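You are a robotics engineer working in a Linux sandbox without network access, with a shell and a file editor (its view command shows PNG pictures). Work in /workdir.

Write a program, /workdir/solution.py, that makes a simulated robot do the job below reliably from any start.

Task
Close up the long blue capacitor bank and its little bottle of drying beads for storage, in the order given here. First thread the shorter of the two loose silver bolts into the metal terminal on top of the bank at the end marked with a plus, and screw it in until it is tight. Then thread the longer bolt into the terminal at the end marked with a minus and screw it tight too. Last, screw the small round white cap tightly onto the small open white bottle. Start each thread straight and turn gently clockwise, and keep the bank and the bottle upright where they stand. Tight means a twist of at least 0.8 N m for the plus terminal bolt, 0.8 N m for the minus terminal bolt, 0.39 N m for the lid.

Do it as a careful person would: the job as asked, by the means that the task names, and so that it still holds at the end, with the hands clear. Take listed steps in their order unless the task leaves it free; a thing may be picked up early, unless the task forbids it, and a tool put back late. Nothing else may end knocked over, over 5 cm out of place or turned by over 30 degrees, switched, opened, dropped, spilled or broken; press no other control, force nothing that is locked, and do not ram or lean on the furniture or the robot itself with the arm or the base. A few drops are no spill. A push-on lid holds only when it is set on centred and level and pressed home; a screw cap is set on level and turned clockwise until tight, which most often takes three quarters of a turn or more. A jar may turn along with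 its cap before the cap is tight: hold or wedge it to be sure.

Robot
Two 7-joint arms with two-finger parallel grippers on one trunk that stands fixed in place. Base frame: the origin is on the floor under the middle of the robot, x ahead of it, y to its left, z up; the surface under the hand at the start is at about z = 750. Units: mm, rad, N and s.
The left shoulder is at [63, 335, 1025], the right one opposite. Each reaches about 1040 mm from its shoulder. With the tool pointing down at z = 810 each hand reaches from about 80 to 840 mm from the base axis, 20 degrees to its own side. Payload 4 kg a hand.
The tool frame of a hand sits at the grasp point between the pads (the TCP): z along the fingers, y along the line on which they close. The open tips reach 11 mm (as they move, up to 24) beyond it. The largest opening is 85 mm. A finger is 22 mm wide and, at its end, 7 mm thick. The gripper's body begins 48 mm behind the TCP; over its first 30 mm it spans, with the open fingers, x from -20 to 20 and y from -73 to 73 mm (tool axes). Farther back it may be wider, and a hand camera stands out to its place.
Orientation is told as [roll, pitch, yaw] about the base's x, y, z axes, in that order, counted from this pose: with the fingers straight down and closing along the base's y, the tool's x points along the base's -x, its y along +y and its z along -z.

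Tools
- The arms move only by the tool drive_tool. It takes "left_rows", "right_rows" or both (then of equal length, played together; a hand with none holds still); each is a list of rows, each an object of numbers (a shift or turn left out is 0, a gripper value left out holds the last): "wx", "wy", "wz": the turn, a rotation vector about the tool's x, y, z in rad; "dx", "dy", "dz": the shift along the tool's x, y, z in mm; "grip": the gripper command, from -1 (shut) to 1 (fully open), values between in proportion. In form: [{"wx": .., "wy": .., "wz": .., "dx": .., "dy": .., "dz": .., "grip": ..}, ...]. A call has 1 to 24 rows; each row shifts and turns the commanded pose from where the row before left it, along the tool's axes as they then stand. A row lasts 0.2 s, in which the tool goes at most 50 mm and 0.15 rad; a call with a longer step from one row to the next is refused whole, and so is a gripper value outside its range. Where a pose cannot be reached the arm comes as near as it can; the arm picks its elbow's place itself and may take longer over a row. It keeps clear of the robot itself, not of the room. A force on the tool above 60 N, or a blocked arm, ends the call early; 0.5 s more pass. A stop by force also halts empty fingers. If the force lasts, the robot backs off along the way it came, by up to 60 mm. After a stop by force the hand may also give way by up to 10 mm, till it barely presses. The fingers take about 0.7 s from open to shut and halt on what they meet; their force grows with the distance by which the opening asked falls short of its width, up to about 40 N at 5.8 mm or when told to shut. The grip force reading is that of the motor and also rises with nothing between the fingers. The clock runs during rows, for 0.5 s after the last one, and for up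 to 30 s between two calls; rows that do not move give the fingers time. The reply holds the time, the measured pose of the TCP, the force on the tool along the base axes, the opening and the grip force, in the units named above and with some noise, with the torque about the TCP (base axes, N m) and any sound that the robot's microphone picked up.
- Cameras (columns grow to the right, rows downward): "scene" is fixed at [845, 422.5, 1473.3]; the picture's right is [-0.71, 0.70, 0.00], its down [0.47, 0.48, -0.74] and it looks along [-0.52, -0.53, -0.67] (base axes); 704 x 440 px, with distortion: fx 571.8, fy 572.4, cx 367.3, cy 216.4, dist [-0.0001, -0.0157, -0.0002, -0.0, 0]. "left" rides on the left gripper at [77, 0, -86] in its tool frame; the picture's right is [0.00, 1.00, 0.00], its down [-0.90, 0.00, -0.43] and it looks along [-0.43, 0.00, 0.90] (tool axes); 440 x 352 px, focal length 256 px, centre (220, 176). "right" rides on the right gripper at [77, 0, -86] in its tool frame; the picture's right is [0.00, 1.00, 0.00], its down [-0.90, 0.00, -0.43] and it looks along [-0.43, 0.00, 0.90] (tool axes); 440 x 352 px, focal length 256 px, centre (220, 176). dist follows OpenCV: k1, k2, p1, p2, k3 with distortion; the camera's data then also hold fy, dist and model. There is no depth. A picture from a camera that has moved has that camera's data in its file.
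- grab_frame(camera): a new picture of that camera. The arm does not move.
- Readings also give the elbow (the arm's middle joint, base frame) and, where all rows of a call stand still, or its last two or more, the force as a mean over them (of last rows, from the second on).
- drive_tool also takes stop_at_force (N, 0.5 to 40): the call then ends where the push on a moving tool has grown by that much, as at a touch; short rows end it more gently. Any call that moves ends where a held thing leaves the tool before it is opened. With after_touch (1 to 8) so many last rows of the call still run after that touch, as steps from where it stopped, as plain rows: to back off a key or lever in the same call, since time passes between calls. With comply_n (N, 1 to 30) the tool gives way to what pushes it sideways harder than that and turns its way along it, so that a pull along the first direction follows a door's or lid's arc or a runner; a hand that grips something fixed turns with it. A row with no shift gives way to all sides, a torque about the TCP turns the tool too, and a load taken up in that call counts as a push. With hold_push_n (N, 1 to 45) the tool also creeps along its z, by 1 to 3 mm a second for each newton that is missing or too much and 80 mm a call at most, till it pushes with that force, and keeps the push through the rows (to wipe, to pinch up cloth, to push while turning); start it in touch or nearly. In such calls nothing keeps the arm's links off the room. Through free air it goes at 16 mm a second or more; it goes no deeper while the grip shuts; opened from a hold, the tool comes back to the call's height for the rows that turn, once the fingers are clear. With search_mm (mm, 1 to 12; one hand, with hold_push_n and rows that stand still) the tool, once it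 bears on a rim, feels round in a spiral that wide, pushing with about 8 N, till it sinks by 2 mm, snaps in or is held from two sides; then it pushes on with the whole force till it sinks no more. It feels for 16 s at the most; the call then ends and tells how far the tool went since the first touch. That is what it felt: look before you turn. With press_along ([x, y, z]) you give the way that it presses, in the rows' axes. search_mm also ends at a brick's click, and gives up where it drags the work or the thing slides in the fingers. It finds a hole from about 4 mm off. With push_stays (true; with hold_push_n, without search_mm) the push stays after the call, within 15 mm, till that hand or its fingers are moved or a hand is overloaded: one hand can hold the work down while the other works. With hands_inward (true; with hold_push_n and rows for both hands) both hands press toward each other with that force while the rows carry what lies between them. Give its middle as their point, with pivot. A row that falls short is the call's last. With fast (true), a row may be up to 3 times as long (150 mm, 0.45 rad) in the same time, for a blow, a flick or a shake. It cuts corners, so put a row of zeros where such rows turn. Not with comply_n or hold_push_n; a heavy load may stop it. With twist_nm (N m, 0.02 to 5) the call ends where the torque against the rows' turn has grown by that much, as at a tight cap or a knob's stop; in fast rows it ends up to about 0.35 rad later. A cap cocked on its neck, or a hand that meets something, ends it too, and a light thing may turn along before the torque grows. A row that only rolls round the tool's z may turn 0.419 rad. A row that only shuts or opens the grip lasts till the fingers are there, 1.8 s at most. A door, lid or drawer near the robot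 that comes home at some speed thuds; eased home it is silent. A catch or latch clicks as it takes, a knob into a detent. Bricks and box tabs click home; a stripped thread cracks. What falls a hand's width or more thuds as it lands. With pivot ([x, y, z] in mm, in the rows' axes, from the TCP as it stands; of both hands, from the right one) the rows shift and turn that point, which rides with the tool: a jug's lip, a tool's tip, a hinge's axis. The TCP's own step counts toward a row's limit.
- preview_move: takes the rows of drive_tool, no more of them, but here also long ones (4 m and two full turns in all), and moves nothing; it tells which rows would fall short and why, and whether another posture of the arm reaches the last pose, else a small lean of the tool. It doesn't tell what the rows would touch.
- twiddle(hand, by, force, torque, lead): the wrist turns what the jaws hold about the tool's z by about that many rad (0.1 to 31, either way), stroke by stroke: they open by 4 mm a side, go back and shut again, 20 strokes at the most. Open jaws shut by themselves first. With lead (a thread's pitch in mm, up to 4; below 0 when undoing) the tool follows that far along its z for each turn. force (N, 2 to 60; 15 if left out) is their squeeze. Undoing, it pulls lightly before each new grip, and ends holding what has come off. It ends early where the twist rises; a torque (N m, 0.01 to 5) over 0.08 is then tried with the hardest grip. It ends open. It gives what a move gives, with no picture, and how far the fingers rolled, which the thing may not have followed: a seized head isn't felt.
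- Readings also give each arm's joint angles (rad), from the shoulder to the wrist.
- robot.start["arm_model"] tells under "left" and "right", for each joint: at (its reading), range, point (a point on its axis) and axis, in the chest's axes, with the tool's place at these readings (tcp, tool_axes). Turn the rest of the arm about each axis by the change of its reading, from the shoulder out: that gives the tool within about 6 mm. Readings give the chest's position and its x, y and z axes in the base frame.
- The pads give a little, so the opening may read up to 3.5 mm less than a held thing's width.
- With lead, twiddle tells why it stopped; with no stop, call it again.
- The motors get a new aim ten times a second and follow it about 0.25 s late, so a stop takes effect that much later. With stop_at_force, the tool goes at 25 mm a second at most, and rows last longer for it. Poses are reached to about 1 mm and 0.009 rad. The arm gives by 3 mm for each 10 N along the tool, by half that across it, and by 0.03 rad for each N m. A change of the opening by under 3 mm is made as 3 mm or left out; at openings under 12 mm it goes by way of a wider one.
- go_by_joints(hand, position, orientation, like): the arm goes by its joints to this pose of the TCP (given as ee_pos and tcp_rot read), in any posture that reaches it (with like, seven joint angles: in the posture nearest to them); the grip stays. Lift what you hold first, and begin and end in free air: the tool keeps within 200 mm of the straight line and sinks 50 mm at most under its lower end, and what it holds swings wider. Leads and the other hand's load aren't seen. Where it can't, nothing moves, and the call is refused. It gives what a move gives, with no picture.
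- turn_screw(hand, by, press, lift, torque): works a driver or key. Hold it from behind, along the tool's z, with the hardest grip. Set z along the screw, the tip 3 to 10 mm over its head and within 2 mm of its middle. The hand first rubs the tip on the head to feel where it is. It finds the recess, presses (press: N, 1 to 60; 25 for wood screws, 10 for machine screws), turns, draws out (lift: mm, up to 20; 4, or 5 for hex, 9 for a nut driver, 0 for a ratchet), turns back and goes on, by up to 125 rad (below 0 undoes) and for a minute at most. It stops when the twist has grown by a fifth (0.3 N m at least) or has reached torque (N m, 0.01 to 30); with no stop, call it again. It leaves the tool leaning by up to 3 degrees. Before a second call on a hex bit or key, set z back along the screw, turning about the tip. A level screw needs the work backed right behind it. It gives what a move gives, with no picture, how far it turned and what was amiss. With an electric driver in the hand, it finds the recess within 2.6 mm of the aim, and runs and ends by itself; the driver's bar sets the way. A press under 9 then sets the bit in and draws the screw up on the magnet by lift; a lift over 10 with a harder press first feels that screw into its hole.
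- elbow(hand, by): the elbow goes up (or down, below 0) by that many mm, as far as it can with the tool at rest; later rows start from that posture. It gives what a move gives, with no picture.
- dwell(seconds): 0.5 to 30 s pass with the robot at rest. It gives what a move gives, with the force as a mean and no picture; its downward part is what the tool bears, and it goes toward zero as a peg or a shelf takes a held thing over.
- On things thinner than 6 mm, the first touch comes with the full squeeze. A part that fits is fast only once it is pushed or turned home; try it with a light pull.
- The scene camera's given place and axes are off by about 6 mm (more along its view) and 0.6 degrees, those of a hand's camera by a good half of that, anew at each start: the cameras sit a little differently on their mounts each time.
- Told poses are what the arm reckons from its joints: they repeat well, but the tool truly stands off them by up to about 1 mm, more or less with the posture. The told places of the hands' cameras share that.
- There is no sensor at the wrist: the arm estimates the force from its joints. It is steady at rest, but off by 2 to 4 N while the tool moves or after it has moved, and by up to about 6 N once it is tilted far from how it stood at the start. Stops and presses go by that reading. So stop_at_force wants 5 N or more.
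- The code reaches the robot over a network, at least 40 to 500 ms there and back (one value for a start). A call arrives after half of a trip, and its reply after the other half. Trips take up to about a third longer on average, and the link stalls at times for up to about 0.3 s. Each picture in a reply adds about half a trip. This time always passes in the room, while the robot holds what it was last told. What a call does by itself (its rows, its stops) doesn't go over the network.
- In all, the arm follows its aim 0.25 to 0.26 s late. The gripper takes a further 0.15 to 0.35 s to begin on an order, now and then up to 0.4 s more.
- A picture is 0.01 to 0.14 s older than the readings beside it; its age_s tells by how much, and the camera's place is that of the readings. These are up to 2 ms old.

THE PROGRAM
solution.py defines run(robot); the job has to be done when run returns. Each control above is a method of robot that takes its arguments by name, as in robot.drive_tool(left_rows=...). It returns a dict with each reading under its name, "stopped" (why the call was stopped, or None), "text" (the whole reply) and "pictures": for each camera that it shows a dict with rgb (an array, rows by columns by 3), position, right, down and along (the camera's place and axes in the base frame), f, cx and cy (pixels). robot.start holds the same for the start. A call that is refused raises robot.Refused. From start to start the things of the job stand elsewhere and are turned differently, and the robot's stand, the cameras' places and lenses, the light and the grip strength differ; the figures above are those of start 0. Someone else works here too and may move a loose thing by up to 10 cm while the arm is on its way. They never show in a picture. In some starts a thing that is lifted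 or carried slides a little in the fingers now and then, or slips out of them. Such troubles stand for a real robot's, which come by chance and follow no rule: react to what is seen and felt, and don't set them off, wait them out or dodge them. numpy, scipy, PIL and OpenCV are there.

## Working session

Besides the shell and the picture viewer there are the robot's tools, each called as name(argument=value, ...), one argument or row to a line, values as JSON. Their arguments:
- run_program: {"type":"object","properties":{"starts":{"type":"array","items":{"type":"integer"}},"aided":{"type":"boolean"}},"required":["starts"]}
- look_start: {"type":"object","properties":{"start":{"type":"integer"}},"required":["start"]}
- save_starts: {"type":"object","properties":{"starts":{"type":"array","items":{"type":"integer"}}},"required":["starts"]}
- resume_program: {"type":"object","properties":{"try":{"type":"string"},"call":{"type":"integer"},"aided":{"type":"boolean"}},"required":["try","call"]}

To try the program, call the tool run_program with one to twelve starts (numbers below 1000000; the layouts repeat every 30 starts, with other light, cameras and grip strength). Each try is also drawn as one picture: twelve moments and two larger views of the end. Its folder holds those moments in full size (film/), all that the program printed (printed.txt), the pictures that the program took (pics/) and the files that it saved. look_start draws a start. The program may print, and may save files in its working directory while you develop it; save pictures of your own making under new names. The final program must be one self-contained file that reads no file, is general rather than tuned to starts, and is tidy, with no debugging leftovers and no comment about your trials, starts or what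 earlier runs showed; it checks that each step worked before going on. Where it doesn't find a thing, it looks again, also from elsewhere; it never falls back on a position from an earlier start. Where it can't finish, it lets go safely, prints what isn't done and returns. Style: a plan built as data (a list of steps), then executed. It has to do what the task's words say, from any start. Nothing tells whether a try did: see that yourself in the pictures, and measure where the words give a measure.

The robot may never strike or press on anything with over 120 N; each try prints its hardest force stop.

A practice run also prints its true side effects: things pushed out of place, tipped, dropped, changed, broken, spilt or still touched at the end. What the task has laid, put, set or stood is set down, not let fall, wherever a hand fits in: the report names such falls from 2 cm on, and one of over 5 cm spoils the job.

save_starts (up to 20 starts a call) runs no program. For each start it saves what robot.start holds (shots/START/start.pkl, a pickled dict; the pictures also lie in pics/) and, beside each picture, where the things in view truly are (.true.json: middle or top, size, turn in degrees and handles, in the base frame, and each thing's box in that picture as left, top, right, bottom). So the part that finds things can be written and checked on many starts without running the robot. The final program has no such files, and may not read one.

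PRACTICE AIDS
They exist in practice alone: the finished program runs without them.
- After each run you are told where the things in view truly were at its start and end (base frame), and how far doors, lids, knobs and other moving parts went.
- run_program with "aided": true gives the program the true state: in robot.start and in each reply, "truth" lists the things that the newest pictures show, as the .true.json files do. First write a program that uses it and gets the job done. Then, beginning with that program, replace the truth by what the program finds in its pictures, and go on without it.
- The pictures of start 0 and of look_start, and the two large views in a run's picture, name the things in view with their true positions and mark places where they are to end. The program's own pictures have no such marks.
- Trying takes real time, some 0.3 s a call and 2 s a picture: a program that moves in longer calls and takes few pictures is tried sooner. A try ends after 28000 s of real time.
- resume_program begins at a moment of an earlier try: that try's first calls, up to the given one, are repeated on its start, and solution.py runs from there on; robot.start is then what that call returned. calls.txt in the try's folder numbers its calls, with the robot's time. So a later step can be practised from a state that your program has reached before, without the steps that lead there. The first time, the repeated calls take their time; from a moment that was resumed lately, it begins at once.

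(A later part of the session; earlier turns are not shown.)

run_program(
  starts=[180,181,182,183,184,185,186,187,188,189,190,191],
  aided=true,
)

```text
start 180: the program ran to its end; ended at 1628 s after 627 calls; force stops 0; side effects: none; picture: runs/040_start180/film.png
truly, at the start (base frame, mm): supercapacitor bank middle [569.0, -50.0, 821.0], turned 104.0 degrees; silica gel bottle middle [533.0, 185.0, 782.0], turned 148.0 degrees; lid middle [370.0, 170.0, 756.0], turned 90.0 degrees; minus terminal bolt middle [380.0, 30.0, 784.0], turned 90.0 degrees; plus terminal bolt middle [380.0, -130.0, 776.0], turned 90.0 degrees; minus terminal nut middle [380.0, 30.0, 765.0], turned to 90.0 degrees (shut 0.0, open 12470.0); plus terminal nut middle [380.0, -130.0, 765.0], turned to 90.0 degrees (shut 0.0, open 7862.0); minus terminal washer middle [380.0, 30.0, 758.0], slid to -0.2 (shut 0.0, open 43.0); plus terminal washer middle [380.0, -130.0, 758.0], slid to -0.2 (shut 0.0, open 27.0); insulating tape middle [620.0, 200.0, 759.0], turned 90.0 degrees; nine-volt battery middle [718.0, 215.0, 774.0], turned 75.0 degrees; steel parts dish middle [650.0, 395.0, 771.0], turned 90.0 degrees; nine-volt battery middle [730.0, 165.0, 774.0], turned 100.0 degrees
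truly, at the end (base frame, mm): supercapacitor bank middle [569.0, -50.0, 821.0], turned 104.0 degrees; silica gel bottle middle [531.0, 182.0, 782.0], turned 139.0 degrees; black box lid middle [626.0, -534.0, 813.0], turned 105.0 degrees; black storage box middle [626.0, -534.0, 789.0], turned 105.0 degrees; disc case lid middle [628.0, -540.0, 760.0], turned to -0.0 degrees (shut 0.0, open 175.0); clear disc case middle [628.0, -540.0, 754.0], turned 105.0 degrees; blank disc middle [714.0, -670.0, 811.0], turned -150.0 degrees; shrink-wrapped pack of blank discs middle [714.0, -670.0, 782.0], turned 90.0 degrees; offcut of white wire middle [694.0, -718.0, 778.0]; disc spindle middle [714.0, -670.0, 804.0], turned 90.0 degrees; plus terminal bolt middle [606.0, -205.0, 911.0], turned 174.0 degrees; plus terminal nut middle [606.0, -205.0, 900.0], turned to 90.0 degrees (shut 0.0, open 7862.0); plus terminal washer middle [606.0, -205.0, 894.0], slid to -0.1 (shut 0.0, open 27.0)
truly, parts that move: minus terminal nut turns from 0 (shut) to 12470 (open) degrees: 90 at the start, 90 to 90 on the way, 90 at the end; plus terminal nut turns from 0 (shut) to 7862 (open) degrees: 90 at the start, 90 to 90 on the way, 90 at the end; minus terminal washer slides from 0 (shut) to 43 (open) mm: -0.2 at the start, -0.2 to 0 on the way, -0.1 at the end; plus terminal washer slides from 0 (shut) to 27 (open) mm: -0.2 at the start, -0.2 to -0 on the way, -0.1 at the end; disc case lid turns from 0 (shut) to 175 (open) degrees: -0 at the start, -0 to -0 on the way, -0 at the end; black probe-end clip lever turns from 0 (shut) to 38 (open) degrees: 3.1 at the start, 3.1 to 3.1 on the way, 3.1 at the end; red probe-end clip lever turns from 0 (shut) to 38 (open) degrees: 3.4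 at the start, 3.4 to 3.4 on the way, 3.4 at the end; multimeter hold button slides from 0 (shut) to 2 (open) mm: -0 at the start, -0 to -0 on the way, -0 at the end
Both bolts and the cap are screwed on.

start 181: the program ran to its end; ended at 1606 s after 608 calls; force stops 0; side effects: none; picture: runs/040_start181/film.png
truly, at the start (base frame, mm): supercapacitor bank middle [457.0, -52.0, 821.0], turned 93.0 degrees; silica gel bottle middle [455.0, 327.0, 782.0], turned 66.0 degrees; plus terminal bolt middle [380.0, -130.0, 776.0], turned 90.0 degrees; plus terminal nut middle [380.0, -130.0, 765.0], turned to 90.0 degrees (shut 0.0, open 7862.0); minus terminal bolt middle [380.0, 30.0, 784.0], turned 90.0 degrees; plus terminal washer middle [380.0, -130.0, 758.0], slid to -0.2 (shut 0.0, open 27.0); minus terminal nut middle [380.0, 30.0, 765.0], turned to 90.0 degrees (shut 0.0, open 12470.0); minus terminal washer middle [380.0, 30.0, 758.0], slid to -0.2 (shut 0.0, open 43.0); lid middle [370.0, 170.0, 756.0], turned 90.0 degrees
truly, at the end (base frame, mm): supercapacitor bank middle [457.0, -52.0, 821.0], turned 92.0 degrees; silica gel bottle middle [456.0, 324.0, 782.0], turned 62.0 degrees; black box lid middle [626.0, -534.0, 813.0], turned 105.0 degrees; black storage box middle [626.0, -534.0, 789.0], turned 105.0 degrees; disc case lid middle [628.0, -540.0, 760.0], turned to -0.0 degrees (shut 0.0, open 175.0); clear disc case middle [628.0, -540.0, 754.0], turned 105.0 degrees; blank disc middle [713.0, -671.0, 811.0], turned -150.0 degrees; blank disc middle [713.0, -670.0, 809.0], turned 170.0 degrees; blank disc middle [713.0, -670.0, 807.0], turned 90.0 degrees; lid middle [456.0, 324.0, 812.0], turned 171.0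 degrees; shrink-wrapped pack of blank discs middle [714.0, -671.0, 782.0], turned 90.0 degrees; offcut of white wire middle [694.0, -719.0, 778.0]; disc spindle middle [714.0, -671.0, 804.0], turned 90.0 degrees; steel parts dish middle [650.0, 395.0, 771.0], turned 90.0 degrees; plus terminal bolt middle [460.0, -211.0, 911.0], turned 152.0 degrees; plus terminal nut middle [460.0, -211.0, 900.0], turned to 90.0 degrees (shut 0.0, open 7862.0)
truly, parts that move: plus terminal nut turns from 0 (shut) to 7862 (open) degrees: 90 at the start, 90 to 90 on the way, 90 at the end; plus terminal washer slides from 0 (shut) to 27 (open) mm: -0.2 at the start, -0.2 to -0 on the way, -0.1 at the end; minus terminal nut turns from 0 (shut) to 12470 (open) degrees: 90 at the start, 90 to 90 on the way, 90 at the end; minus terminal washer slides from 0 (shut) to 43 (open) mm: -0.2 at the start, -0.2 to -0 on the way, -0.1 at the end; disc case lid turns from 0 (shut) to 175 (open) degrees: -0 at the start, -0 to -0 on the way, -0 at the end; black probe-end clip lever turns from 0 (shut) to 38 (open) degrees: 3.1 at the start, 3.1 to 3.1 on the way, 3.1 at the end; red probe-end clip lever turns from 0 (shut) to 38 (open) degrees: 3.4 at the start, 3.4 to 3.4 on the way, 3.4 at the end; multimeter range dial turns from 0 (shut) to 180 (open) degrees: 54 at the start, 54 to 54 on the way, 54 at the end
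Both bolts and the cap are screwed on.

start 182: the simulator could not run this start; take another

start 183: the program ran to its end; ended at 1496 s after 673 calls; force stops 0; side effects: none; picture: runs/040_start183/film.png
truly, at the start (base frame, mm): supercapacitor bank middle [652.0, -119.0, 821.0], turned 76.0 degrees; silica gel bottle middle [504.0, 385.0, 782.0], turned 168.0 degrees; plus terminal bolt middle [430.0, -180.0, 776.0], turned 90.0 degrees; minus terminal bolt middle [430.0, -20.0, 784.0], turned 90.0 degrees; plus terminal washer middle [430.0, -180.0, 758.0], slid to -0.2 (shut 0.0, open 27.0); minus terminal nut middle [430.0, -20.0, 765.0], turned to 90.0 degrees (shut 0.0, open 12470.0); minus terminal washer middle [430.0, -20.0, 758.0], slid to -0.2 (shut 0.0, open 43.0); lid middle [420.0, 120.0, 756.0], turned 90.0 degrees
truly, at the end (base frame, mm): supercapacitor bank middle [652.0, -119.0, 821.0], turned 76.0 degrees; silica gel bottle middle [509.0, 384.0, 782.0], turned 154.0 degrees; black box lid middle [676.0, -584.0, 813.0], turned 105.0 degrees; pen pot middle [645.0, 570.0, 799.0], turned 90.0 degrees; lid middle [509.0, 384.0, 812.0], turned -148.0 degrees; black storage box middle [676.0, -584.0, 789.0], turned 105.0 degrees; disc case lid middle [678.0, -590.0, 760.0], turned to -0.0 degrees (shut 0.0, open 175.0); clear disc case middle [678.0, -590.0, 754.0], turned 105.0 degrees; plus terminal bolt middle [612.0, -273.0, 911.0], turned 176.0 degrees; plus terminal washer middle [612.0, -273.0, 894.0], slid to -0.1 (shut 0.0, open 27.0); blank disc middle [764.0, -720.0, 811.0], turned -150.0 degrees; blank disc middle [764.0, -720.0, 809.0], turned 170.0 degrees; blank disc middle [764.0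, -720.0, 807.0], turned 90.0 degrees; shrink-wrapped pack of blank discs middle [764.0, -720.0, 782.0], turned 90.0 degrees; offcut of white wire middle [745.0, -768.0, 778.0]; disc spindle middle [764.0, -720.0, 804.0], turned 90.0 degrees
truly, parts that move: plus terminal washer slides from 0 (shut) to 27 (open) mm: -0.2 at the start, -0.2 to -0 on the way, -0.1 at the end; minus terminal nut turns from 0 (shut) to 12470 (open) degrees: 90 at the start, 90 to 90 on the way, 90 at the end; minus terminal washer slides from 0 (shut) to 43 (open) mm: -0.2 at the start, -0.2 to -0 on the way, -0.1 at the end; disc case lid turns from 0 (shut) to 175 (open) degrees: -0 at the start, -0 to -0 on the way, -0 at the end; plus terminal nut turns from 0 (shut) to 7862 (open) degrees: 90 at the start, 90 to 90 on the way, 90 at the end; black probe-end clip lever turns from 0 (shut) to 38 (open) degrees: 3.1 at the start, 3.1 to 3.1 on the way, 3.1 at the end; multimeter range dial turns from 0 (shut) to 180 (open) degrees: 54 at the start, 54 to 54 on the way, 54 at the end; minus spring washer slides from 0 (shut) to 44 (open) mm: 0.3 at the start, 0.3 to 0.3 on the way, 0.3 at the end
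Both bolts and the cap are screwed on.

start 184: the program ran to its end; ended at 1470 s after 664 calls; force stops 0; side effects: none; picture: runs/040_start184/film.png
truly, at the start (base frame, mm): supercapacitor bank middle [546.0, -119.0, 821.0], turned -111.0 degrees; silica gel bottle middle [299.0, 257.0, 782.0], turned -110.0 degrees; plus terminal bolt middle [380.0, -180.0, 776.0], turned 90.0 degrees; minus terminal bolt middle [380.0, -20.0, 784.0], turned 90.0 degrees; plus terminal nut middle [380.0, -180.0, 765.0], turned to 90.0 degrees (shut 0.0, open 7862.0); plus terminal washer middle [380.0, -180.0, 758.0], slid to -0.2 (shut 0.0, open 27.0); minus terminal nut middle [380.0, -20.0, 765.0], turned to 90.0 degrees (shut 0.0, open 12470.0); lid middle [370.0, 120.0, 756.0], turned 90.0 degrees; minus terminal washer middle [380.0, -20.0, 758.0], slid to -0.2 (shut 0.0, open 43.0)
truly, at the end (base frame, mm): supercapacitor bank middle [546.0, -120.0, 821.0], turned -111.0 degrees; silica gel bottle middle [300.0, 259.0, 782.0], turned -129.0 degrees; black box lid middle [626.0, -584.0, 813.0], turned 105.0 degrees; pen pot middle [595.0, 570.0, 799.0], turned 90.0 degrees; black storage box middle [626.0, -584.0, 789.0], turned 105.0 degrees; disc case lid middle [628.0, -590.0, 760.0], turned to -0.0 degrees (shut 0.0, open 175.0); minus terminal bolt middle [487.0, -276.0, 919.0], turned 155.0 degrees; clear disc case middle [628.0, -590.0, 754.0], turned 105.0 degrees; minus terminal nut middle [487.0, -276.0, 900.0], turned to 90.0 degrees (shut 0.0, open 12470.0); minus terminal washer middle [487.0, -276.0, 894.0], slid to -0.1 (shut 0.0, open 43.0); yellow duster middle [752.0, 537.0, 751.0], its own corners [[855.0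, 437.0, 751.0], [854.0, 634.0, 751.0], [656.0, 634.0, 751.0], [657.0, 437.0, 752.0]], 100% lying open; steel parts dish middle [650.0, 345.0, 771.0], turned 90.0 degrees; black test probe middle [728.0, -393.0, 756.0], turned 57.0 degrees; lid middle [300.0, 259.0, 812.0], turned 178.0 degrees; black probe lead middle [772.0, -443.0, 754.0]
truly, parts that move: plus terminal nut turns from 0 (shut) to 7862 (open) degrees: 90 at the start, 90 to 90 on the way, 90 at the end; plus terminal washer slides from 0 (shut) to 27 (open) mm: -0.2 at the start, -0.2 to -0 on the way, -0.1 at the end; minus terminal nut turns from 0 (shut) to 12470 (open) degrees: 90 at the start, 90 to 90 on the way, 90 at the end; minus terminal washer slides from 0 (shut) to 43 (open) mm: -0.2 at the start, -0.2 to -0 on the way, -0.1 at the end; disc case lid turns from 0 (shut) to 175 (open) degrees: -0 at the start, -0 to -0 on the way, -0 at the end; black probe-end clip lever turns from 0 (shut) to 38 (open) degrees: 3.1 at the start, 3.1 to 3.1 on the way, 3.1 at the end; red probe-end clip lever turns from 0 (shut) to 38 (open) degrees: 3.4 at the start, 3.4 to 3.4 on the way, 3.4 at the end; multimeter range dial turns from 0 (shut) to 180 (open) degrees: 54 at the start, 54 to 54 on the way, 54 at the end
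Both bolts and the cap are screwed on.

start 185: the simulator could not run this start; take another

start 186: the program ran to its end; ended at 1523 s after 699 calls; force stops 0; side effects: none; picture: runs/040_start186/film.png
truly, at the start (base frame, mm): supercapacitor bank middle [590.0, -131.0, 821.0], turned -111.0 degrees; silica gel bottle middle [373.0, 249.0, 782.0], turned 65.0 degrees; plus terminal bolt middle [380.0, -180.0, 776.0], turned 90.0 degrees; minus terminal bolt middle [380.0, -20.0, 784.0], turned 90.0 degrees; lid middle [370.0, 120.0, 756.0], turned 90.0 degrees; plus terminal nut middle [380.0, -180.0, 765.0], turned to 90.0 degrees (shut 0.0, open 7862.0); plus terminal washer middle [380.0, -180.0, 758.0], slid to -0.2 (shut 0.0, open 27.0); minus terminal nut middle [380.0, -20.0, 765.0], turned to 90.0 degrees (shut 0.0, open 12470.0); minus terminal washer middle [380.0, -20.0, 758.0], slid to -0.2 (shut 0.0, open 43.0); insulating tape middle [620.0, 150.0, 759.0], turned 90.0 degrees; steel parts dish middle [650.0, 345.0, 771.0], turned 90.0 degrees
truly, at the end (base frame, mm): supercapacitor bank middle [589.0, -131.0, 821.0], turned -111.0 degrees; silica gel bottle middle [372.0, 247.0, 782.0], turned 81.0 degrees; black box lid middle [626.0, -584.0, 813.0], turned 105.0 degrees; black storage box middle [626.0, -584.0, 789.0], turned 105.0 degrees; minus terminal bolt middle [528.0, -287.0, 919.0], turned 155.0 degrees; disc case lid middle [628.0, -590.0, 760.0], turned to -0.0 degrees (shut 0.0, open 175.0); clear disc case middle [628.0, -590.0, 754.0], turned 105.0 degrees; minus terminal nut middle [528.0, -287.0, 900.0], turned to 90.0 degrees (shut 0.0, open 12470.0); minus terminal washer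 middle [528.0, -287.0, 894.0], slid to -0.1 (shut 0.0, open 43.0); blank disc middle [714.0, -720.0, 811.0], turned -150.0 degrees; blank disc middle [714.0, -720.0, 809.0], turned 170.0 degrees; blank disc middle [714.0, -720.0, 807.0], turned 90.0 degrees; shrink-wrapped pack of blank discs middle [714.0, -720.0, 782.0], turned 90.0 degrees; offcut of white wire middle [695.0, -768.0, 778.0]; disc spindle middle [714.0, -720.0, 804.0], turned 90.0 degrees; lid middle [372.0, 247.0, 811.0], turned -144.0 degrees
truly, parts that move: plus terminal nut turns from 0 (shut) to 7862 (open) degrees: 90 at the start, 90 to 90 on the way, 90 at the end; plus terminal washer slides from 0 (shut) to 27 (open) mm: -0.2 at the start, -0.2 to -0 on the way, -0.1 at the end; minus terminal nut turns from 0 (shut) to 12470 (open) degrees: 90 at the start, 90 to 90 on the way, 90 at the end; minus terminal washer slides from 0 (shut) to 43 (open) mm: -0.2 at the start, -0.2 to -0 on the way, -0.1 at the end; disc case lid turns from 0 (shut) to 175 (open) degrees: -0 at the start, -0 to -0 on the way, -0 at the end; black probe-end clip lever turns from 0 (shut) to 38 (open) degrees: 3.1 at the start, 3.1 to 3.1 on the way, 3.1 at the end; multimeter hold button slides from 0 (shut) to 2 (open) mm: -0 at the start, -0 to -0 on the way, -0 at the end; red probe-end clip lever turns from 0 (shut) to 38 (open) degrees: 3.4 at the start, 3.4 to 3.4 on the way, 3.4 at the end
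The short bolt is as tight as both hands can turn it, but they felt only 0.68 N m.
Both bolts and the cap are screwed on.

start 187: the simulator could not run this start; take another

start 188: the program ran to its end; ended at 1415 s after 600 calls; force stops 0; side effects: none; picture: runs/040_start188/film.png
truly, at the start (base frame, mm): supercapacitor bank middle [613.0, -96.0, 821.0], turned -76.0 degrees; silica gel bottle middle [513.0, 392.0, 782.0], turned 4.0 degrees; minus terminal bolt middle [430.0, -20.0, 784.0], turned 90.0 degrees; lid middle [420.0, 120.0, 756.0], turned 90.0 degrees; plus terminal bolt middle [430.0, -180.0, 776.0], turned 90.0 degrees; minus terminal nut middle [430.0, -20.0, 765.0], turned to 90.0 degrees (shut 0.0, open 12470.0); minus terminal washer middle [430.0, -20.0, 758.0], slid to -0.2 (shut 0.0, open 43.0); plus terminal nut middle [430.0, -180.0, 765.0], turned to 90.0 degrees (shut 0.0, open 7862.0); plus terminal washer middle [430.0, -180.0, 758.0], slid to -0.2 (shut 0.0, open 27.0); steel parts dish middle [700.0, 345.0, 771.0], turned 90.0 degrees; insulating tape middle [670.0, 150.0, 759.0], turned 90.0 degrees; pen pot middle [645.0, 570.0, 799.0], turned 90.0 degrees
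truly, at the end (base frame, mm): supercapacitor bank middle [613.0, -96.0, 821.0], turned -77.0 degrees; silica gel bottle middle [513.0, 392.0, 782.0], turned 3.0 degrees; black box lid middle [676.0, -584.0, 813.0], turned 105.0 degrees; lid middle [513.0, 392.0, 812.0], turned -124.0 degrees; pen pot middle [645.0, 570.0, 799.0], turned 90.0 degrees; black storage box middle [676.0, -584.0, 789.0], turned 105.0 degrees; disc case lid middle [678.0, -590.0, 760.0], turned to -0.0 degrees (shut 0.0, open 175.0); clear disc case middle [678.0, -590.0, 754.0], turned 105.0 degrees; minus terminal bolt middle [651.0, -258.0, 919.0], turned 149.0 degrees; minus terminal nut middle [651.0, -258.0, 900.0], turned to 90.0 degrees (shut 0.0, open 12470.0); minus terminal washer middle [651.0, -258.0, 894.0], slid to -0.1 (shut 0.0, open 43.0); steel parts dish middle [700.0, 345.0, 771.0], turned 90.0 degrees; yellow duster middle [802.0, 537.0, 751.0], its own corners [[905.0, 437.0, 751.0], [904.0, 634.0, 751.0], [706.0, 634.0, 751.0], [707.0, 437.0, 752.0]], 100% lying open
truly, parts that move: minus terminal nut turns from 0 (shut) to 12470 (open) degrees: 90 at the start, 90 to 90 on the way, 90 at the end; minus terminal washer slides from 0 (shut) to 43 (open) mm: -0.2 at the start, -0.2 to -0 on the way, -0.1 at the end; plus terminal nut turns from 0 (shut) to 7862 (open) degrees: 90 at the start, 90 to 97.3 on the way, 97.3 at the end; plus terminal washer slides from 0 (shut) to 27 (open) mm: -0.2 at the start, -0.2 to 0 on the way, -0.1 at the end; black probe-end clip lever turns from 0 (shut) to 38 (open) degrees: 3.1 at the start, 3.1 to 3.1 on the way, 3.1 at the end; disc case lid turns from 0 (shut) to 175 (open) degrees: -0 at the start, -0 to -0 on the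 way, -0 at the end; multimeter range dial turns from 0 (shut) to 180 (open) degrees: 54 at the start, 54 to 54 on the way, 54 at the end; minus spring washer slides from 0 (shut) to 44 (open) mm: 0.3 at the start, 0.3 to 0.3 on the way, 0.3 at the end
Both bolts and the cap are screwed on.

start 189: the program ran to its end; ended at 1471 s after 598 calls; force stops 1, the hardest at 60 N; side effects: none; picture: runs/040_start189/film.png
truly, at the start (base frame, mm): supercapacitor bank middle [515.0, -127.0, 821.0], turned 93.0 degrees; silica gel bottle middle [489.0, 160.0, 782.0], turned -80.0 degrees; plus terminal bolt middle [330.0, -180.0, 776.0], turned 90.0 degrees; plus terminal nut middle [330.0, -180.0, 765.0], turned to 90.0 degrees (shut 0.0, open 7862.0); plus terminal washer middle [330.0, -180.0, 758.0], slid to -0.2 (shut 0.0, open 27.0); black probe-end clip lever middle [708.0, -331.0, 761.0], turned to 3.1 degrees (shut 0.0, open 38.0); black test probe middle [678.0, -393.0, 756.0], turned 57.0 degrees; black probe-end clip middle [709.0, -328.0, 755.0], turned -101.0 degrees; minus terminal bolt middle [330.0, -20.0, 784.0], turned 90.0 degrees; multimeter range dial middle [756.0, -237.0, 784.0], turned to 54.0 degrees (shut 0.0, open 180.0); multimeter middle [740.0, -235.0, 766.0], turned 83.0 degrees; red probe-end clip lever middle [725.0, -383.0, 764.0], turned to 3.4 degrees (shut 0.0, open 38.0); lid middle [320.0, 120.0, 756.0], turned 90.0 degrees; minus terminal nut middle [330.0, -20.0, 765.0], turned to 90.0 degrees (shut 0.0, open 12470.0); minus terminal washer middle [330.0, -20.0, 758.0], slid to -0.2 (shut 0.0, open 43.0); black box lid middle [576.0, -584.0, 813.0], turned 105.0 degrees
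truly, at the end (base frame, mm): supercapacitor bank middle [516.0, -127.0, 821.0], turned 91.0 degrees; silica gel bottle middle [487.0, 160.0, 782.0], turned -93.0 degrees; black box lid middle [576.0, -584.0, 813.0], turned 105.0 degrees; black storage box middle [576.0, -584.0, 789.0], turned 105.0 degrees; disc case lid middle [578.0, -590.0, 760.0], turned to -0.0 degrees (shut 0.0, open 175.0); clear disc case middle [578.0, -590.0, 754.0], turned 105.0 degrees; plus terminal bolt middle [519.0, -286.0, 911.0], turned 161.0 degrees; blank disc middle [664.0, -720.0, 811.0], turned -150.0 degrees; blank disc middle [664.0, -720.0, 809.0], turned 170.0 degrees; blank disc middle [664.0, -720.0, 807.0], turned 90.0 degrees; plus terminal nut middle [519.0, -286.0, 900.0], turned to 90.0 degrees (shut 0.0, open 7862.0); plus terminal washer middle [519.0, -286.0, 894.0], slid to -0.0 (shut 0.0, open 27.0); shrink-wrapped pack of blank discs middle [664.0, -720.0, 782.0], turned 90.0 degrees; offcut of white wire middle [645.0, -768.0, 778.0]; disc spindle middle [664.0, -720.0, 804.0], turned 90.0 degrees; red test probe middle [723.0, -452.0, 758.0], turned 89.0 degrees
truly, parts that move: plus terminal nut turns from 0 (shut) to 7862 (open) degrees: 90 at the start, 90 to 90 on the way, 90 at the end; plus terminal washer slides from 0 (shut) to 27 (open) mm: -0.2 at the start, -0.2 to -0 on the way, -0 at the end; black probe-end clip lever turns from 0 (shut) to 38 (open) degrees: 3.1 at the start, 3.1 to 3.1 on the way, 3.1 at the end; multimeter range dial turns from 0 (shut) to 180 (open) degrees: 54 at the start, 54 to 54 on the way, 54 at the end; red probe-end clip lever turns from 0 (shut) to 38 (open) degrees: 3.4 at the start, 3.4 to 3.4 on the way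, 3.4 at the end; minus terminal nut turns from 0 (shut) to 12470 (open) degrees: 90 at the start, 90 to 90 on the way, 90 at the end; minus terminal washer slides from 0 (shut) to 43 (open) mm: -0.2 at the start, -0.2 to 0 on the way, -0 at the end; disc case lid turns from 0 (shut) to 175 (open) degrees: -0 at the start, -0 to -0 on the way, -0 at the end
Both bolts and the cap are screwed on.

start 190: the program ran to its end; ended at 1353 s after 605 calls; force stops 0; side effects: none; picture: runs/040_start190/film.png
truly, at the start (base frame, mm): supercapacitor bank middle [579.0, -163.0, 821.0], turned 116.0 degrees; silica gel bottle middle [457.0, 418.0, 782.0], turned 28.0 degrees; lid middle [420.0, 120.0, 756.0], turned 90.0 degrees; minus terminal bolt middle [430.0, -20.0, 784.0], turned 90.0 degrees; plus terminal bolt middle [430.0, -180.0, 776.0], turned 90.0 degrees; minus terminal nut middle [430.0, -20.0, 765.0], turned to 90.0 degrees (shut 0.0, open 12470.0); plus terminal washer middle [430.0, -180.0, 758.0], slid to -0.2 (shut 0.0, open 27.0); minus terminal washer middle [430.0, -20.0, 758.0], slid to -0.2 (shut 0.0, open 43.0); insulating tape middle [670.0, 150.0, 759.0], turned 90.0 degrees
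truly, at the end (base frame, mm): supercapacitor bank middle [580.0, -162.0, 821.0], turned 114.0 degrees; silica gel bottle middle [456.0, 418.0, 782.0], turned 25.0 degrees; lid middle [456.0, 418.0, 812.0], turned -129.0 degrees; black box lid middle [676.0, -584.0, 813.0], turned 105.0 degrees; black storage box middle [676.0, -584.0, 789.0], turned 105.0 degrees; plus terminal bolt middle [645.0, -307.0, 911.0], turned -131.0 degrees; disc case lid middle [678.0, -590.0, 760.0], turned to -0.0 degrees (shut 0.0, open 175.0); plus terminal nut middle [645.0, -307.0, 900.0], turned to 90.0 degrees (shut 0.0, open 7862.0); plus terminal washer middle [645.0, -307.0, 894.0], slid to -0.1 (shut 0.0, open 27.0); clear disc case middle [678.0, -590.0, 754.0], turned 105.0 degrees; blank disc middle [764.0, -720.0, 811.0], turned -150.0 degrees; shrink-wrapped pack of blank discs middle [764.0, -720.0, 782.0], turned 90.0 degrees; offcut of white wire middle [745.0, -768.0, 778.0]; disc spindle middle [764.0, -720.0, 804.0], turned 90.0 degrees; steel parts dish middle [700.0, 345.0, 771.0], turned 90.0 degrees
truly, parts that move: minus terminal nut turns from 0 (shut) to 12470 (open) degrees: 90 at the start, 90 to 90 on the way, 90 at the end; plus terminal washer slides from 0 (shut) to 27 (open) mm: -0.2 at the start, -0.2 to -0 on the way, -0.1 at the end; minus terminal washer slides from 0 (shut) to 43 (open) mm: -0.2 at the start, -0.2 to -0 on the way, -0.1 at the end; disc case lid turns from 0 (shut) to 175 (open) degrees: -0 at the start, -0 to -0 on the way, -0 at the end; black probe-end clip lever turns from 0 (shut) to 38 (open) degrees: 3.1 at the start, 3.1 to 3.1 on the way, 3.1 at the end; plus terminal nut turns from 0 (shut) to 7862 (open) degrees: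 90 at the start, 90 to 90 on the way, 90 at the end; multimeter range dial turns from 0 (shut) to 180 (open) degrees: 54 at the start, 54 to 54 on the way, 54 at the end; minus spring washer slides from 0 (shut) to 44 (open) mm: 0.3 at the start, 0.3 to 0.3 on the way, 0.3 at the end
Both bolts and the cap are screwed on.

start 191: the simulator could not run this start; take another
```

```bash
cd /workdir/runs; for s in 180 181 183 184 186 188 189 190; do echo "== $s"; grep -E "twists|SETBACK|touch slid|bottle turned" 040_start$s/log.txt | sed -E 's/twists \[.*\] peak/peak/; s/\[[^]]*\] yaw.*//' | awk '{printf "%s | ", $0} END {print ""}' | sed -E 's/ +/ /g; s/\[(nan|-?[0-9.]+)(, (nan|-?[0-9.]+)){4}\]//g' | cut -c1-900; done; ls 040_start182 040_start185; grep -n -i "force" 040_start189/trace.txt | grep -v "grown\|touch" | head -5 | cut -c1-400
```

```text
== 180
 touch slid 0.2 | peak 0.43 [0.0, 0.0]  | peak 1.0 [36.8, 36.9]  | peak 0.77 [36.6, 36.4]  | peak 0.71 [36.5, 36.7]  | touch slid -0.1 | peak 0.02 [0.0, 0.0]  | peak 0.91 [36.9, 36.9]  | peak 0.96 [37.4, 36.8]  | peak 0.67 [37.1, 36.4]  | peak 0.18 [0.1, 36.6]  | peak 0.03 [36.8, 36.6]  | peak 0.57 [36.4, 36.7]  | bottle turned 22.71 [-70.0, 139.0] | 
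== 181
 touch slid -0.2 | peak 0.02 [0.0, 0.1]  | peak 0.56 [37.8, 38.1]  | peak 0.78 [38.1, 37.9]  | peak 0.86 [37.8, 37.8]  | peak 0.76 [37.6, 37.5]  | peak 0.92 [37.4, 37.6]  | touch slid -0.1 | peak 0.09 [0.1, 0.0]  | peak 0.7 [37.8, 38.1]  | peak 1.2 [37.7, 37.7]  | peak -0.04 [0.0, 37.9]  | peak 0.6 [37.5, 38.1]  | bottle turned 17.9 [171.0, 61.0] | 
== 183
 touch slid -0.3 | peak -0.23 [0.0, 0.2]  | peak 0.97 [34.1, 33.5]  | peak 0.83 [34.2, 34.0]  | peak 0.78 [33.3, 33.7]  | touch slid -0.4 | peak 0.04 [0.1, 0.0]  | peak 0.93 [33.6, 33.8]  | peak 0.95 [33.6, 33.7]  | peak 0.89 [33.6, 34.0]  | peak -0.02 [0.0, 33.3]  | peak 0.43 [33.1, 33.2]  | peak 0.54 [33.5, 31.7]  | bottle turned -85.37 [-148.0, 154.0] | 
== 184
 touch slid 0.2 | peak 0.3 [0.1, 0.1]  | peak 0.87 [32.7, 32.8]  | peak 0.7 [32.9, 32.8]  | peak 0.67 [32.7, 32.1]  | peak 0.59 [32.9, 33.0]  | peak 0.78 [32.7, 33.3]  | peak 0.93 [33.1, 32.5]  | touch slid -0.4 | peak 0.15 [0.1, 0.0]  | peak 0.84 [32.8, 32.8]  | peak 1.03 [33.1, 33.2]  | peak 0.81 [32.8, 32.5]  | peak 0.16 [0.0, 32.5]  | peak -0.02 [32.8, 32.7]  | peak 0.58 [32.9, 32.3]  | bottle turned 21.08 [178.0, -129.0] | 
== 186
 touch slid -0.0 | peak -0.1 [0.1, 0.0]  | peak 0.63 [34.9, 34.9]  | peak 0.67 [34.8, 35.6]  | peak 0.68 [35.3, 34.9]  | peak 0.58 [35.1, 35.3]  | peak 0.63 [35.1, 34.3]  | peak 0.59 [34.8, 34.7]  | touch slid -0.0 | peak 0.69 [0.0, 0.2]  | peak 0.84 [34.2, 35.6]  | peak 0.83 [34.0, 35.1]  | peak 0.85 [35.2, 34.7]  | peak 0.77 [34.4, 35.2]  | peak 0.89 [35.0, 34.3]  | peak 0.86 [35.2, 34.8]  | peak 0.22 [0.0, 35.4]  | peak 0.57 [35.2, 34.5]  | bottle turned -20.59 [-144.0, 81.0] | 
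== 188
 touch slid -0.2 | peak -0.09 [0.1, 0.0]  | peak 0.92 [31.4, 30.1]  | peak 0.88 [31.0, 30.9]  | peak 0.86 [30.8, 31.2]  | touch slid 0.1 | peak 1.01 [0.0, 0.1]  | peak 0.9 [31.0, 30.5]  | peak 0.98 [30.8, 31.4]  | peak 0.78 [31.0, 30.8]  | peak 0.24 [0.1, 30.5]  | peak 0.59 [31.5, 30.9]  | bottle turned 3.56 [-124.0, 3.0] | 
== 189
 touch slid -0.2 | peak 0.38 [0.0, 0.0]  | peak 0.88 [44.5, 43.4]  | peak 1.01 [43.4, 44.1]  | peak 0.96 [43.6, 44.0]  | touch slid -0.3 | peak 0.19 [0.1, 0.2]  | peak 1.14 [43.5, 43.4]  | peak 1.03 [44.1, 43.6]  | peak 1.3 [43.5, 43.3]  | peak -0.0 [43.9, 0.0]  | peak 0.58 [43.9, 43.9]  | bottle turned 21.68 [-167.0, -93.0] | 
== 190
 touch slid 1.1 | peak 0.23 [0.0, 0.6]  | peak 0.83 [29.8, 29.3]  | peak 1.07 [30.8, 29.3]  | peak 0.65 [29.7, 29.6]  | touch slid -0.2 | peak 0.15 [0.1, 0.0]  | peak 0.78 [29.7, 29.4]  | peak 0.99 [29.7, 30.0]  | peak 0.77 [29.4, 30.1]  | peak -0.01 [0.0, 29.4]  | peak 0.57 [29.7, 30.0]  | bottle turned 2.69 [-129.0, 25.0] | 
040_start182:
log.txt
pics
printed.txt
solution.py
trace.txt

040_start185:
log.txt
pics
printed.txt
solution.py
trace.txt
69:289.4 drive r 24 [522.6, -285.2, 937.8] [0, 0, -84] [-0.0, 0.5, -0.2, 1.6, 0.1, 1.1, 1.5] el [253, -340, 1399] F [-1.6, -1.7, 2.1] 16.8 stopped in row 19 (right hand): the force on the tool changed by as much as was asked; the 
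150:587.3 drive l 20 [507.1, -282.6, 903.5] [0, 80, 162] [1.2, 1.1, -0.1, 1.5, -1.1, -1.2, 0.6] el [196, -18, 1219] F [-1.9, -0.5, -0.3] 39.6 stopped in row 13 (left hand): the force on the tool changed by as much as was asked; the  
158:605.1 drive r 24 [521.3, -286.2, 910.8] [0, 0, -108] [0.1, 0.5, -0.0, 1.7, 0.0, 1.0, 1.2] el [261, -317, 1394] F [-1.6, -1.8, 1.4] 39.6 stopped in row 16 (right hand): the force on the tool changed by as much as was asked; the 
295:786.8 drive l 24 [510.9, 39.5, 953.2] [0, 0, -123] [0.6, 0.6, 0.1, 1.3, -0.0, 1.2, -1.5] el [261, 196, 1370] F [-0.4, 0.3, 1.7] 16.8 stopped in row 17 (left hand): the force on the tool changed by as much as was asked; the  
394:1108.1 drive l 20 [509.5, 54.8, 902.7] [-2, 80, 94] [-0.5, 1.1, -0.7, 1.9, 1.9, -0.8, -0.3] el [386, 524, 1207] F [0.3, -0.6, -0.5] 39.6 stopped in row 11 (left hand): the force on the tool changed by as much as was asked; the  
```

```bash
cd /workdir/runs; grep -n -A12 "tighten the short" 040_start186/log.txt | cut -c1-260; grep -h locate 040_start1*/log.txt | cut -c1-200
```

```text
60:STEP 524.8 tighten the short bolt
61-  stance 0.81 right 6.0 [-90.0, 26.36, 90.0] [1.04, 0.49, 0.06, 2.09, -1.05, -1.05, 0.47] [633.24, 147.75, 950.0]
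62-  sight washer [647.65, 18.31, 894.3] off [0.83, -0.15] 0.0 0.77
63-  side touch [631.5, 17.0, 904.6] yaw [-0.29, 80.27, -174.29] F [1.4, 1.9, 0.6] T [-0.11, 0.05, -0.35] 40.3  []
64-  top touch [646.8, 18.4, 911.6] yaw [0.0, 0.0, 95.91] F [-0.8, -1.6, 0.5] T [0.35, -0.2, 0.08] 40.1  []
65-   twists [-0.31, -0.17, -0.19, -0.21, -0.28, -0.31, -0.34, -0.35, -0.12, -0.18, -0.32] peak -0.1 [0.1, 0.0] [-126.0, 90.0, -111.0, nan, 65.0]
66-   twists [0.02, 0.37, 0.52, 0.67, 0.7, 0.43, 0.49, 0.55, 0.31, 0.38, 0.58] peak 0.63 [34.9, 34.9] [-136.0, 90.0, -111.0, nan, 65.0]
67-   twists [0.4, 0.39, 0.62, 0.82, 0.56, 0.32, 0.35, 0.29, 0.35, 0.21, 0.29] peak 0.67 [34.8, 35.6] [-137.0, 90.0, -111.0, nan, 65.0]
68-   twists [0.49, 0.36, 0.73, 0.67, 0.66, 0.1, 0.42, 0.5, 0.38, 0.46, 0.46] peak 0.68 [35.3, 34.9] [-137.0, 90.0, -111.0, nan, 65.0]
69-   twists [0.24, 0.19, 0.56, 0.55, 0.55, 0.6, 0.57, 0.42, 0.48, 0.41, 0.5] peak 0.58 [35.1, 35.3] [-137.0, 90.0, -111.0, nan, 65.0]
70-   twists [0.11, 0.23, 0.59, 0.5, 0.77, 0.62, 0.38, 0.54, 0.09, 0.17, 0.36] peak 0.63 [35.1, 34.3] [-137.0, 90.0, -111.0, nan, 65.0]
71-   twists [0.09, 0.14, 0.44, 0.45, 0.77, 0.53, 0.38, 0.32, 0.38, 0.43, 0.54] peak 0.59 [34.8, 34.7] [-137.0, 90.0, -111.0, nan, 65.0]
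72-STEP 779.4 pick up the long bolt
  locate [380.58, -129.35, 750.0] 0.36 [0.43, 0.27, 0.0] [[-0.1, 0.1, 0.9], [0.2, -0.1, 0.6], [-0.3, -0.2, 0.59]]
  locate [380.73, -129.45, 750.0] 0.38 [0.39, 0.84, 0.0] [[-0.2, 0.2, 0.9], [0.1, -0.1, 0.61], [-0.4, -0.1, 0.65]]
  locate [379.62, 29.17, 750.0] 0.34 [0.14, 1.03, 0.0] [[0.4, 0.2, 0.71], [-0.5, -0.1, 0.83], [-0.2, 0.7, 0.67]]
  locate [379.54, 29.12, 750.0] 0.32 [0.88, 1.4, 0.0] [[0.5, 0.3, 0.73], [-0.4, -0.1, 0.86], [-0.3, 1.5, 0.64]]
  locate [379.9, -130.45, 750.0] 0.44 [-0.84, 0.64, 0.0] [[-0.3, 0.7, 0.79], [0.2, -0.3, 0.71], [-0.3, 0.0, 0.63]]
  locate [379.89, -130.48, 750.0] 0.41 [-1.14, 0.86, 0.0] [[-0.3, 0.8, 0.73], [0.2, -0.3, 0.69], [-0.5, -0.1, 0.71]]
  locate [380.14, 28.76, 750.0] 0.34 [-0.95, 1.55, 0.0] [[-0.2, 0.6, 0.66], [-0.7, 0.2, 0.53], [-1.0, 1.2, 0.74]]
  locate [380.12, 28.87, 750.0] 0.29 [-0.26, 1.92, 0.0] [[-0.1, 0.5, 0.68], [-0.7, 0.1, 0.53], [-0.8, 0.7, 0.52]]
  locate [430.08, -180.04, 750.0] 0.42 [-0.88, 0.37, 0.0] [[-0.9, 1.2, 0.83], [-0.5, 0.5, 0.74], [-1.1, 0.5, 0.7]]
  locate [430.01, -179.94, 750.0] 0.42 [-0.93, 0.36, 0.0] [[-0.8, 1.1, 0.87], [-0.4, 0.4, 0.76], [-1.4, 0.1, 0.76]]
  locate [429.91, -19.74, 750.0] 0.21 [1.74, 1.02, 0.0] [[-0.3, 0.6, 0.61], [-0.4, -0.2, 0.83], [-0.5, -0.5, 0.17]]
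  locate [429.95, -19.69, 750.0] 0.23 [1.81, 1.86, 0.0] [[-0.4, 0.5, 0.64], [-0.5, -0.3, 0.84], [-0.6, -0.2, 0.55]]
  locate [380.09, -179.86, 750.0] 0.26 [0.05, -0.5, 0.0] [[-0.2, -0.6, 0.64], [0.2, 0.4, 0.73], [0.2, -1.0, 0.57]]
  locate [380.13, -179.9, 750.0] 0.31 [0.11, -0.24, 0.0] [[-0.2, -0.5, 0.58], [0.1, 0.4, 0.78], [0.3, -0.7, 0.76]]
  locate [379.38, -19.47, 750.0] 0.44 [0.78, -0.67, 0.0] [[0.0, 0.2, 0.92], [1.3, -0.5, 0.94], [0.1, -0.9, 0.92]]
  locate [379.38, -19.47, 750.0] 0.47 [1.19, -0.97, 0.0] [[0.0, 0.2, 0.96], [1.3, -0.5, 0.94], [0.8, -1.0, 0.74]]
  locate [379.97, -179.14, 750.0] 0.3 [-0.72, 0.04, 0.0] [[0.1, 0.1, 0.9], [-1.1, -0.9, 0.73], [-1.2, 0.1, 0.74]]
  locate [379.77, -179.31, 750.0] 0.35 [-0.57, -0.2, 0.0] [[0.3, 0.2, 0.9], [-1.0, -0.7, 0.75], [-0.9, 0.1, 0.8]]
  locate [379.84, -20.15, 750.0] 0.39 [0.2, 0.45, 0.0] [[-0.6, 0.8, 0.81], [1.2, -1.0, 0.84], [-0.6, 0.2, 0.81]]
  locate [379.94, -20.2, 750.0] 0.44 [-0.09, 0.31, 0.0] [[-0.6, 0.8, 0.84], [1.0, -0.9, 0.81], [-1.0, 0.2, 0.66]]
  locate [381.2, -230.26, 750.0] 0.33 [-0.45, 0.11, 0.0] [[-0.3, -0.1, 0.94], [-0.7, 0.4, 0.86], [-0.8, -0.1, 0.73]]
  locate [381.11, -230.12, 750.0] 0.3 [-1.64, -0.81, 0.0] [[-0.1, -0.2, 0.88], [-0.6, 0.3, 0.83], [-1.1, -0.8, 0.6]]
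  locate [429.93, -179.48, 750.0] 0.41 [-0.17, 0.13, 0.0] [[-0.5, 1.3, 0.75], [0.1, -1.1, 0.57], [-0.8, 0.0, 0.7]]
  locate [429.99, -179.56, 750.0] 0.42 [-0.29, 0.26, 0.0] [[-0.6, 1.4, 0.79], [0.0, -1.0, 0.57], [-1.0, -0.2, 0.7]]
  locate [429.79, -19.72, 750.0] 0.43 [0.18, 0.29, 0.0] [[-0.8, 1.4, 0.82], [0.6, -0.9, 0.81], [-0.7, 0.2, 0.86]]
  locate [429.91, -19.87, 750.0] 0.46 [-0.9, -0.11, 0.0] [[-0.9, 1.6, 0.81], [0.6, -0.8, 0.81], [-0.9, 0.0, 0.85]]
  locate [329.7, -179.56, 750.0] 0.31 [0.79, -0.1, 0.0] [[-0.2, 0.3, 0.94], [0.2, -0.9, 0.64], [-0.1, -0.8, 0.79]]
  locate [329.69, -179.54, 750.0] 0.37 [1.22, -0.9, 0.0] [[-0.3, 0.3, 0.9], [0.1, -0.9, 0.65], [-0.4, -1.2, 0.64]]
  locate [328.91, -20.49, 750.0] 0.4 [0.48, 0.66, 0.0] [[0.7, 0.9, 0.65], [-0.2, 0.1, 0.88], [0.2, 0.5, 0.72]]
  locate [328.93, -20.37, 750.0] 0.45 [0.38, 0.96, 0.0] [[0.8, 0.9, 0.62], [-0.3, -0.0, 0.82], [0.5, 0.6, 0.89]]
  locate [430.39, -180.18, 750.0] 0.33 [-0.91, 0.37, 0.0] [[-0.5, 0.8, 0.46], [-0.0, 0.0, 0.9], [-0.8, 0.5, 0.78]]
  locate [430.41, -180.23, 750.0] 0.37 [-0.1, -0.56, 0.0] [[-0.4, 0.6, 0.59], [-0.1, 0.1, 0.9], [-0.5, 0.1, 0.79]]
  locate [430.83, -19.4, 750.0] 0.29 [0.65, -1.53, 0.0] [[0.0, -1.4, 0.67], [-0.0, -0.8, 0.71], [-0.5, -2.0, 0.37]]
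  locate [430.89, -19.39, 750.0] 0.29 [-0.09, -1.9, 0.0] [[-0.0, -1.4, 0.67], [-0.1, -0.8, 0.75], [0.1, -1.6, 0.72]]
```

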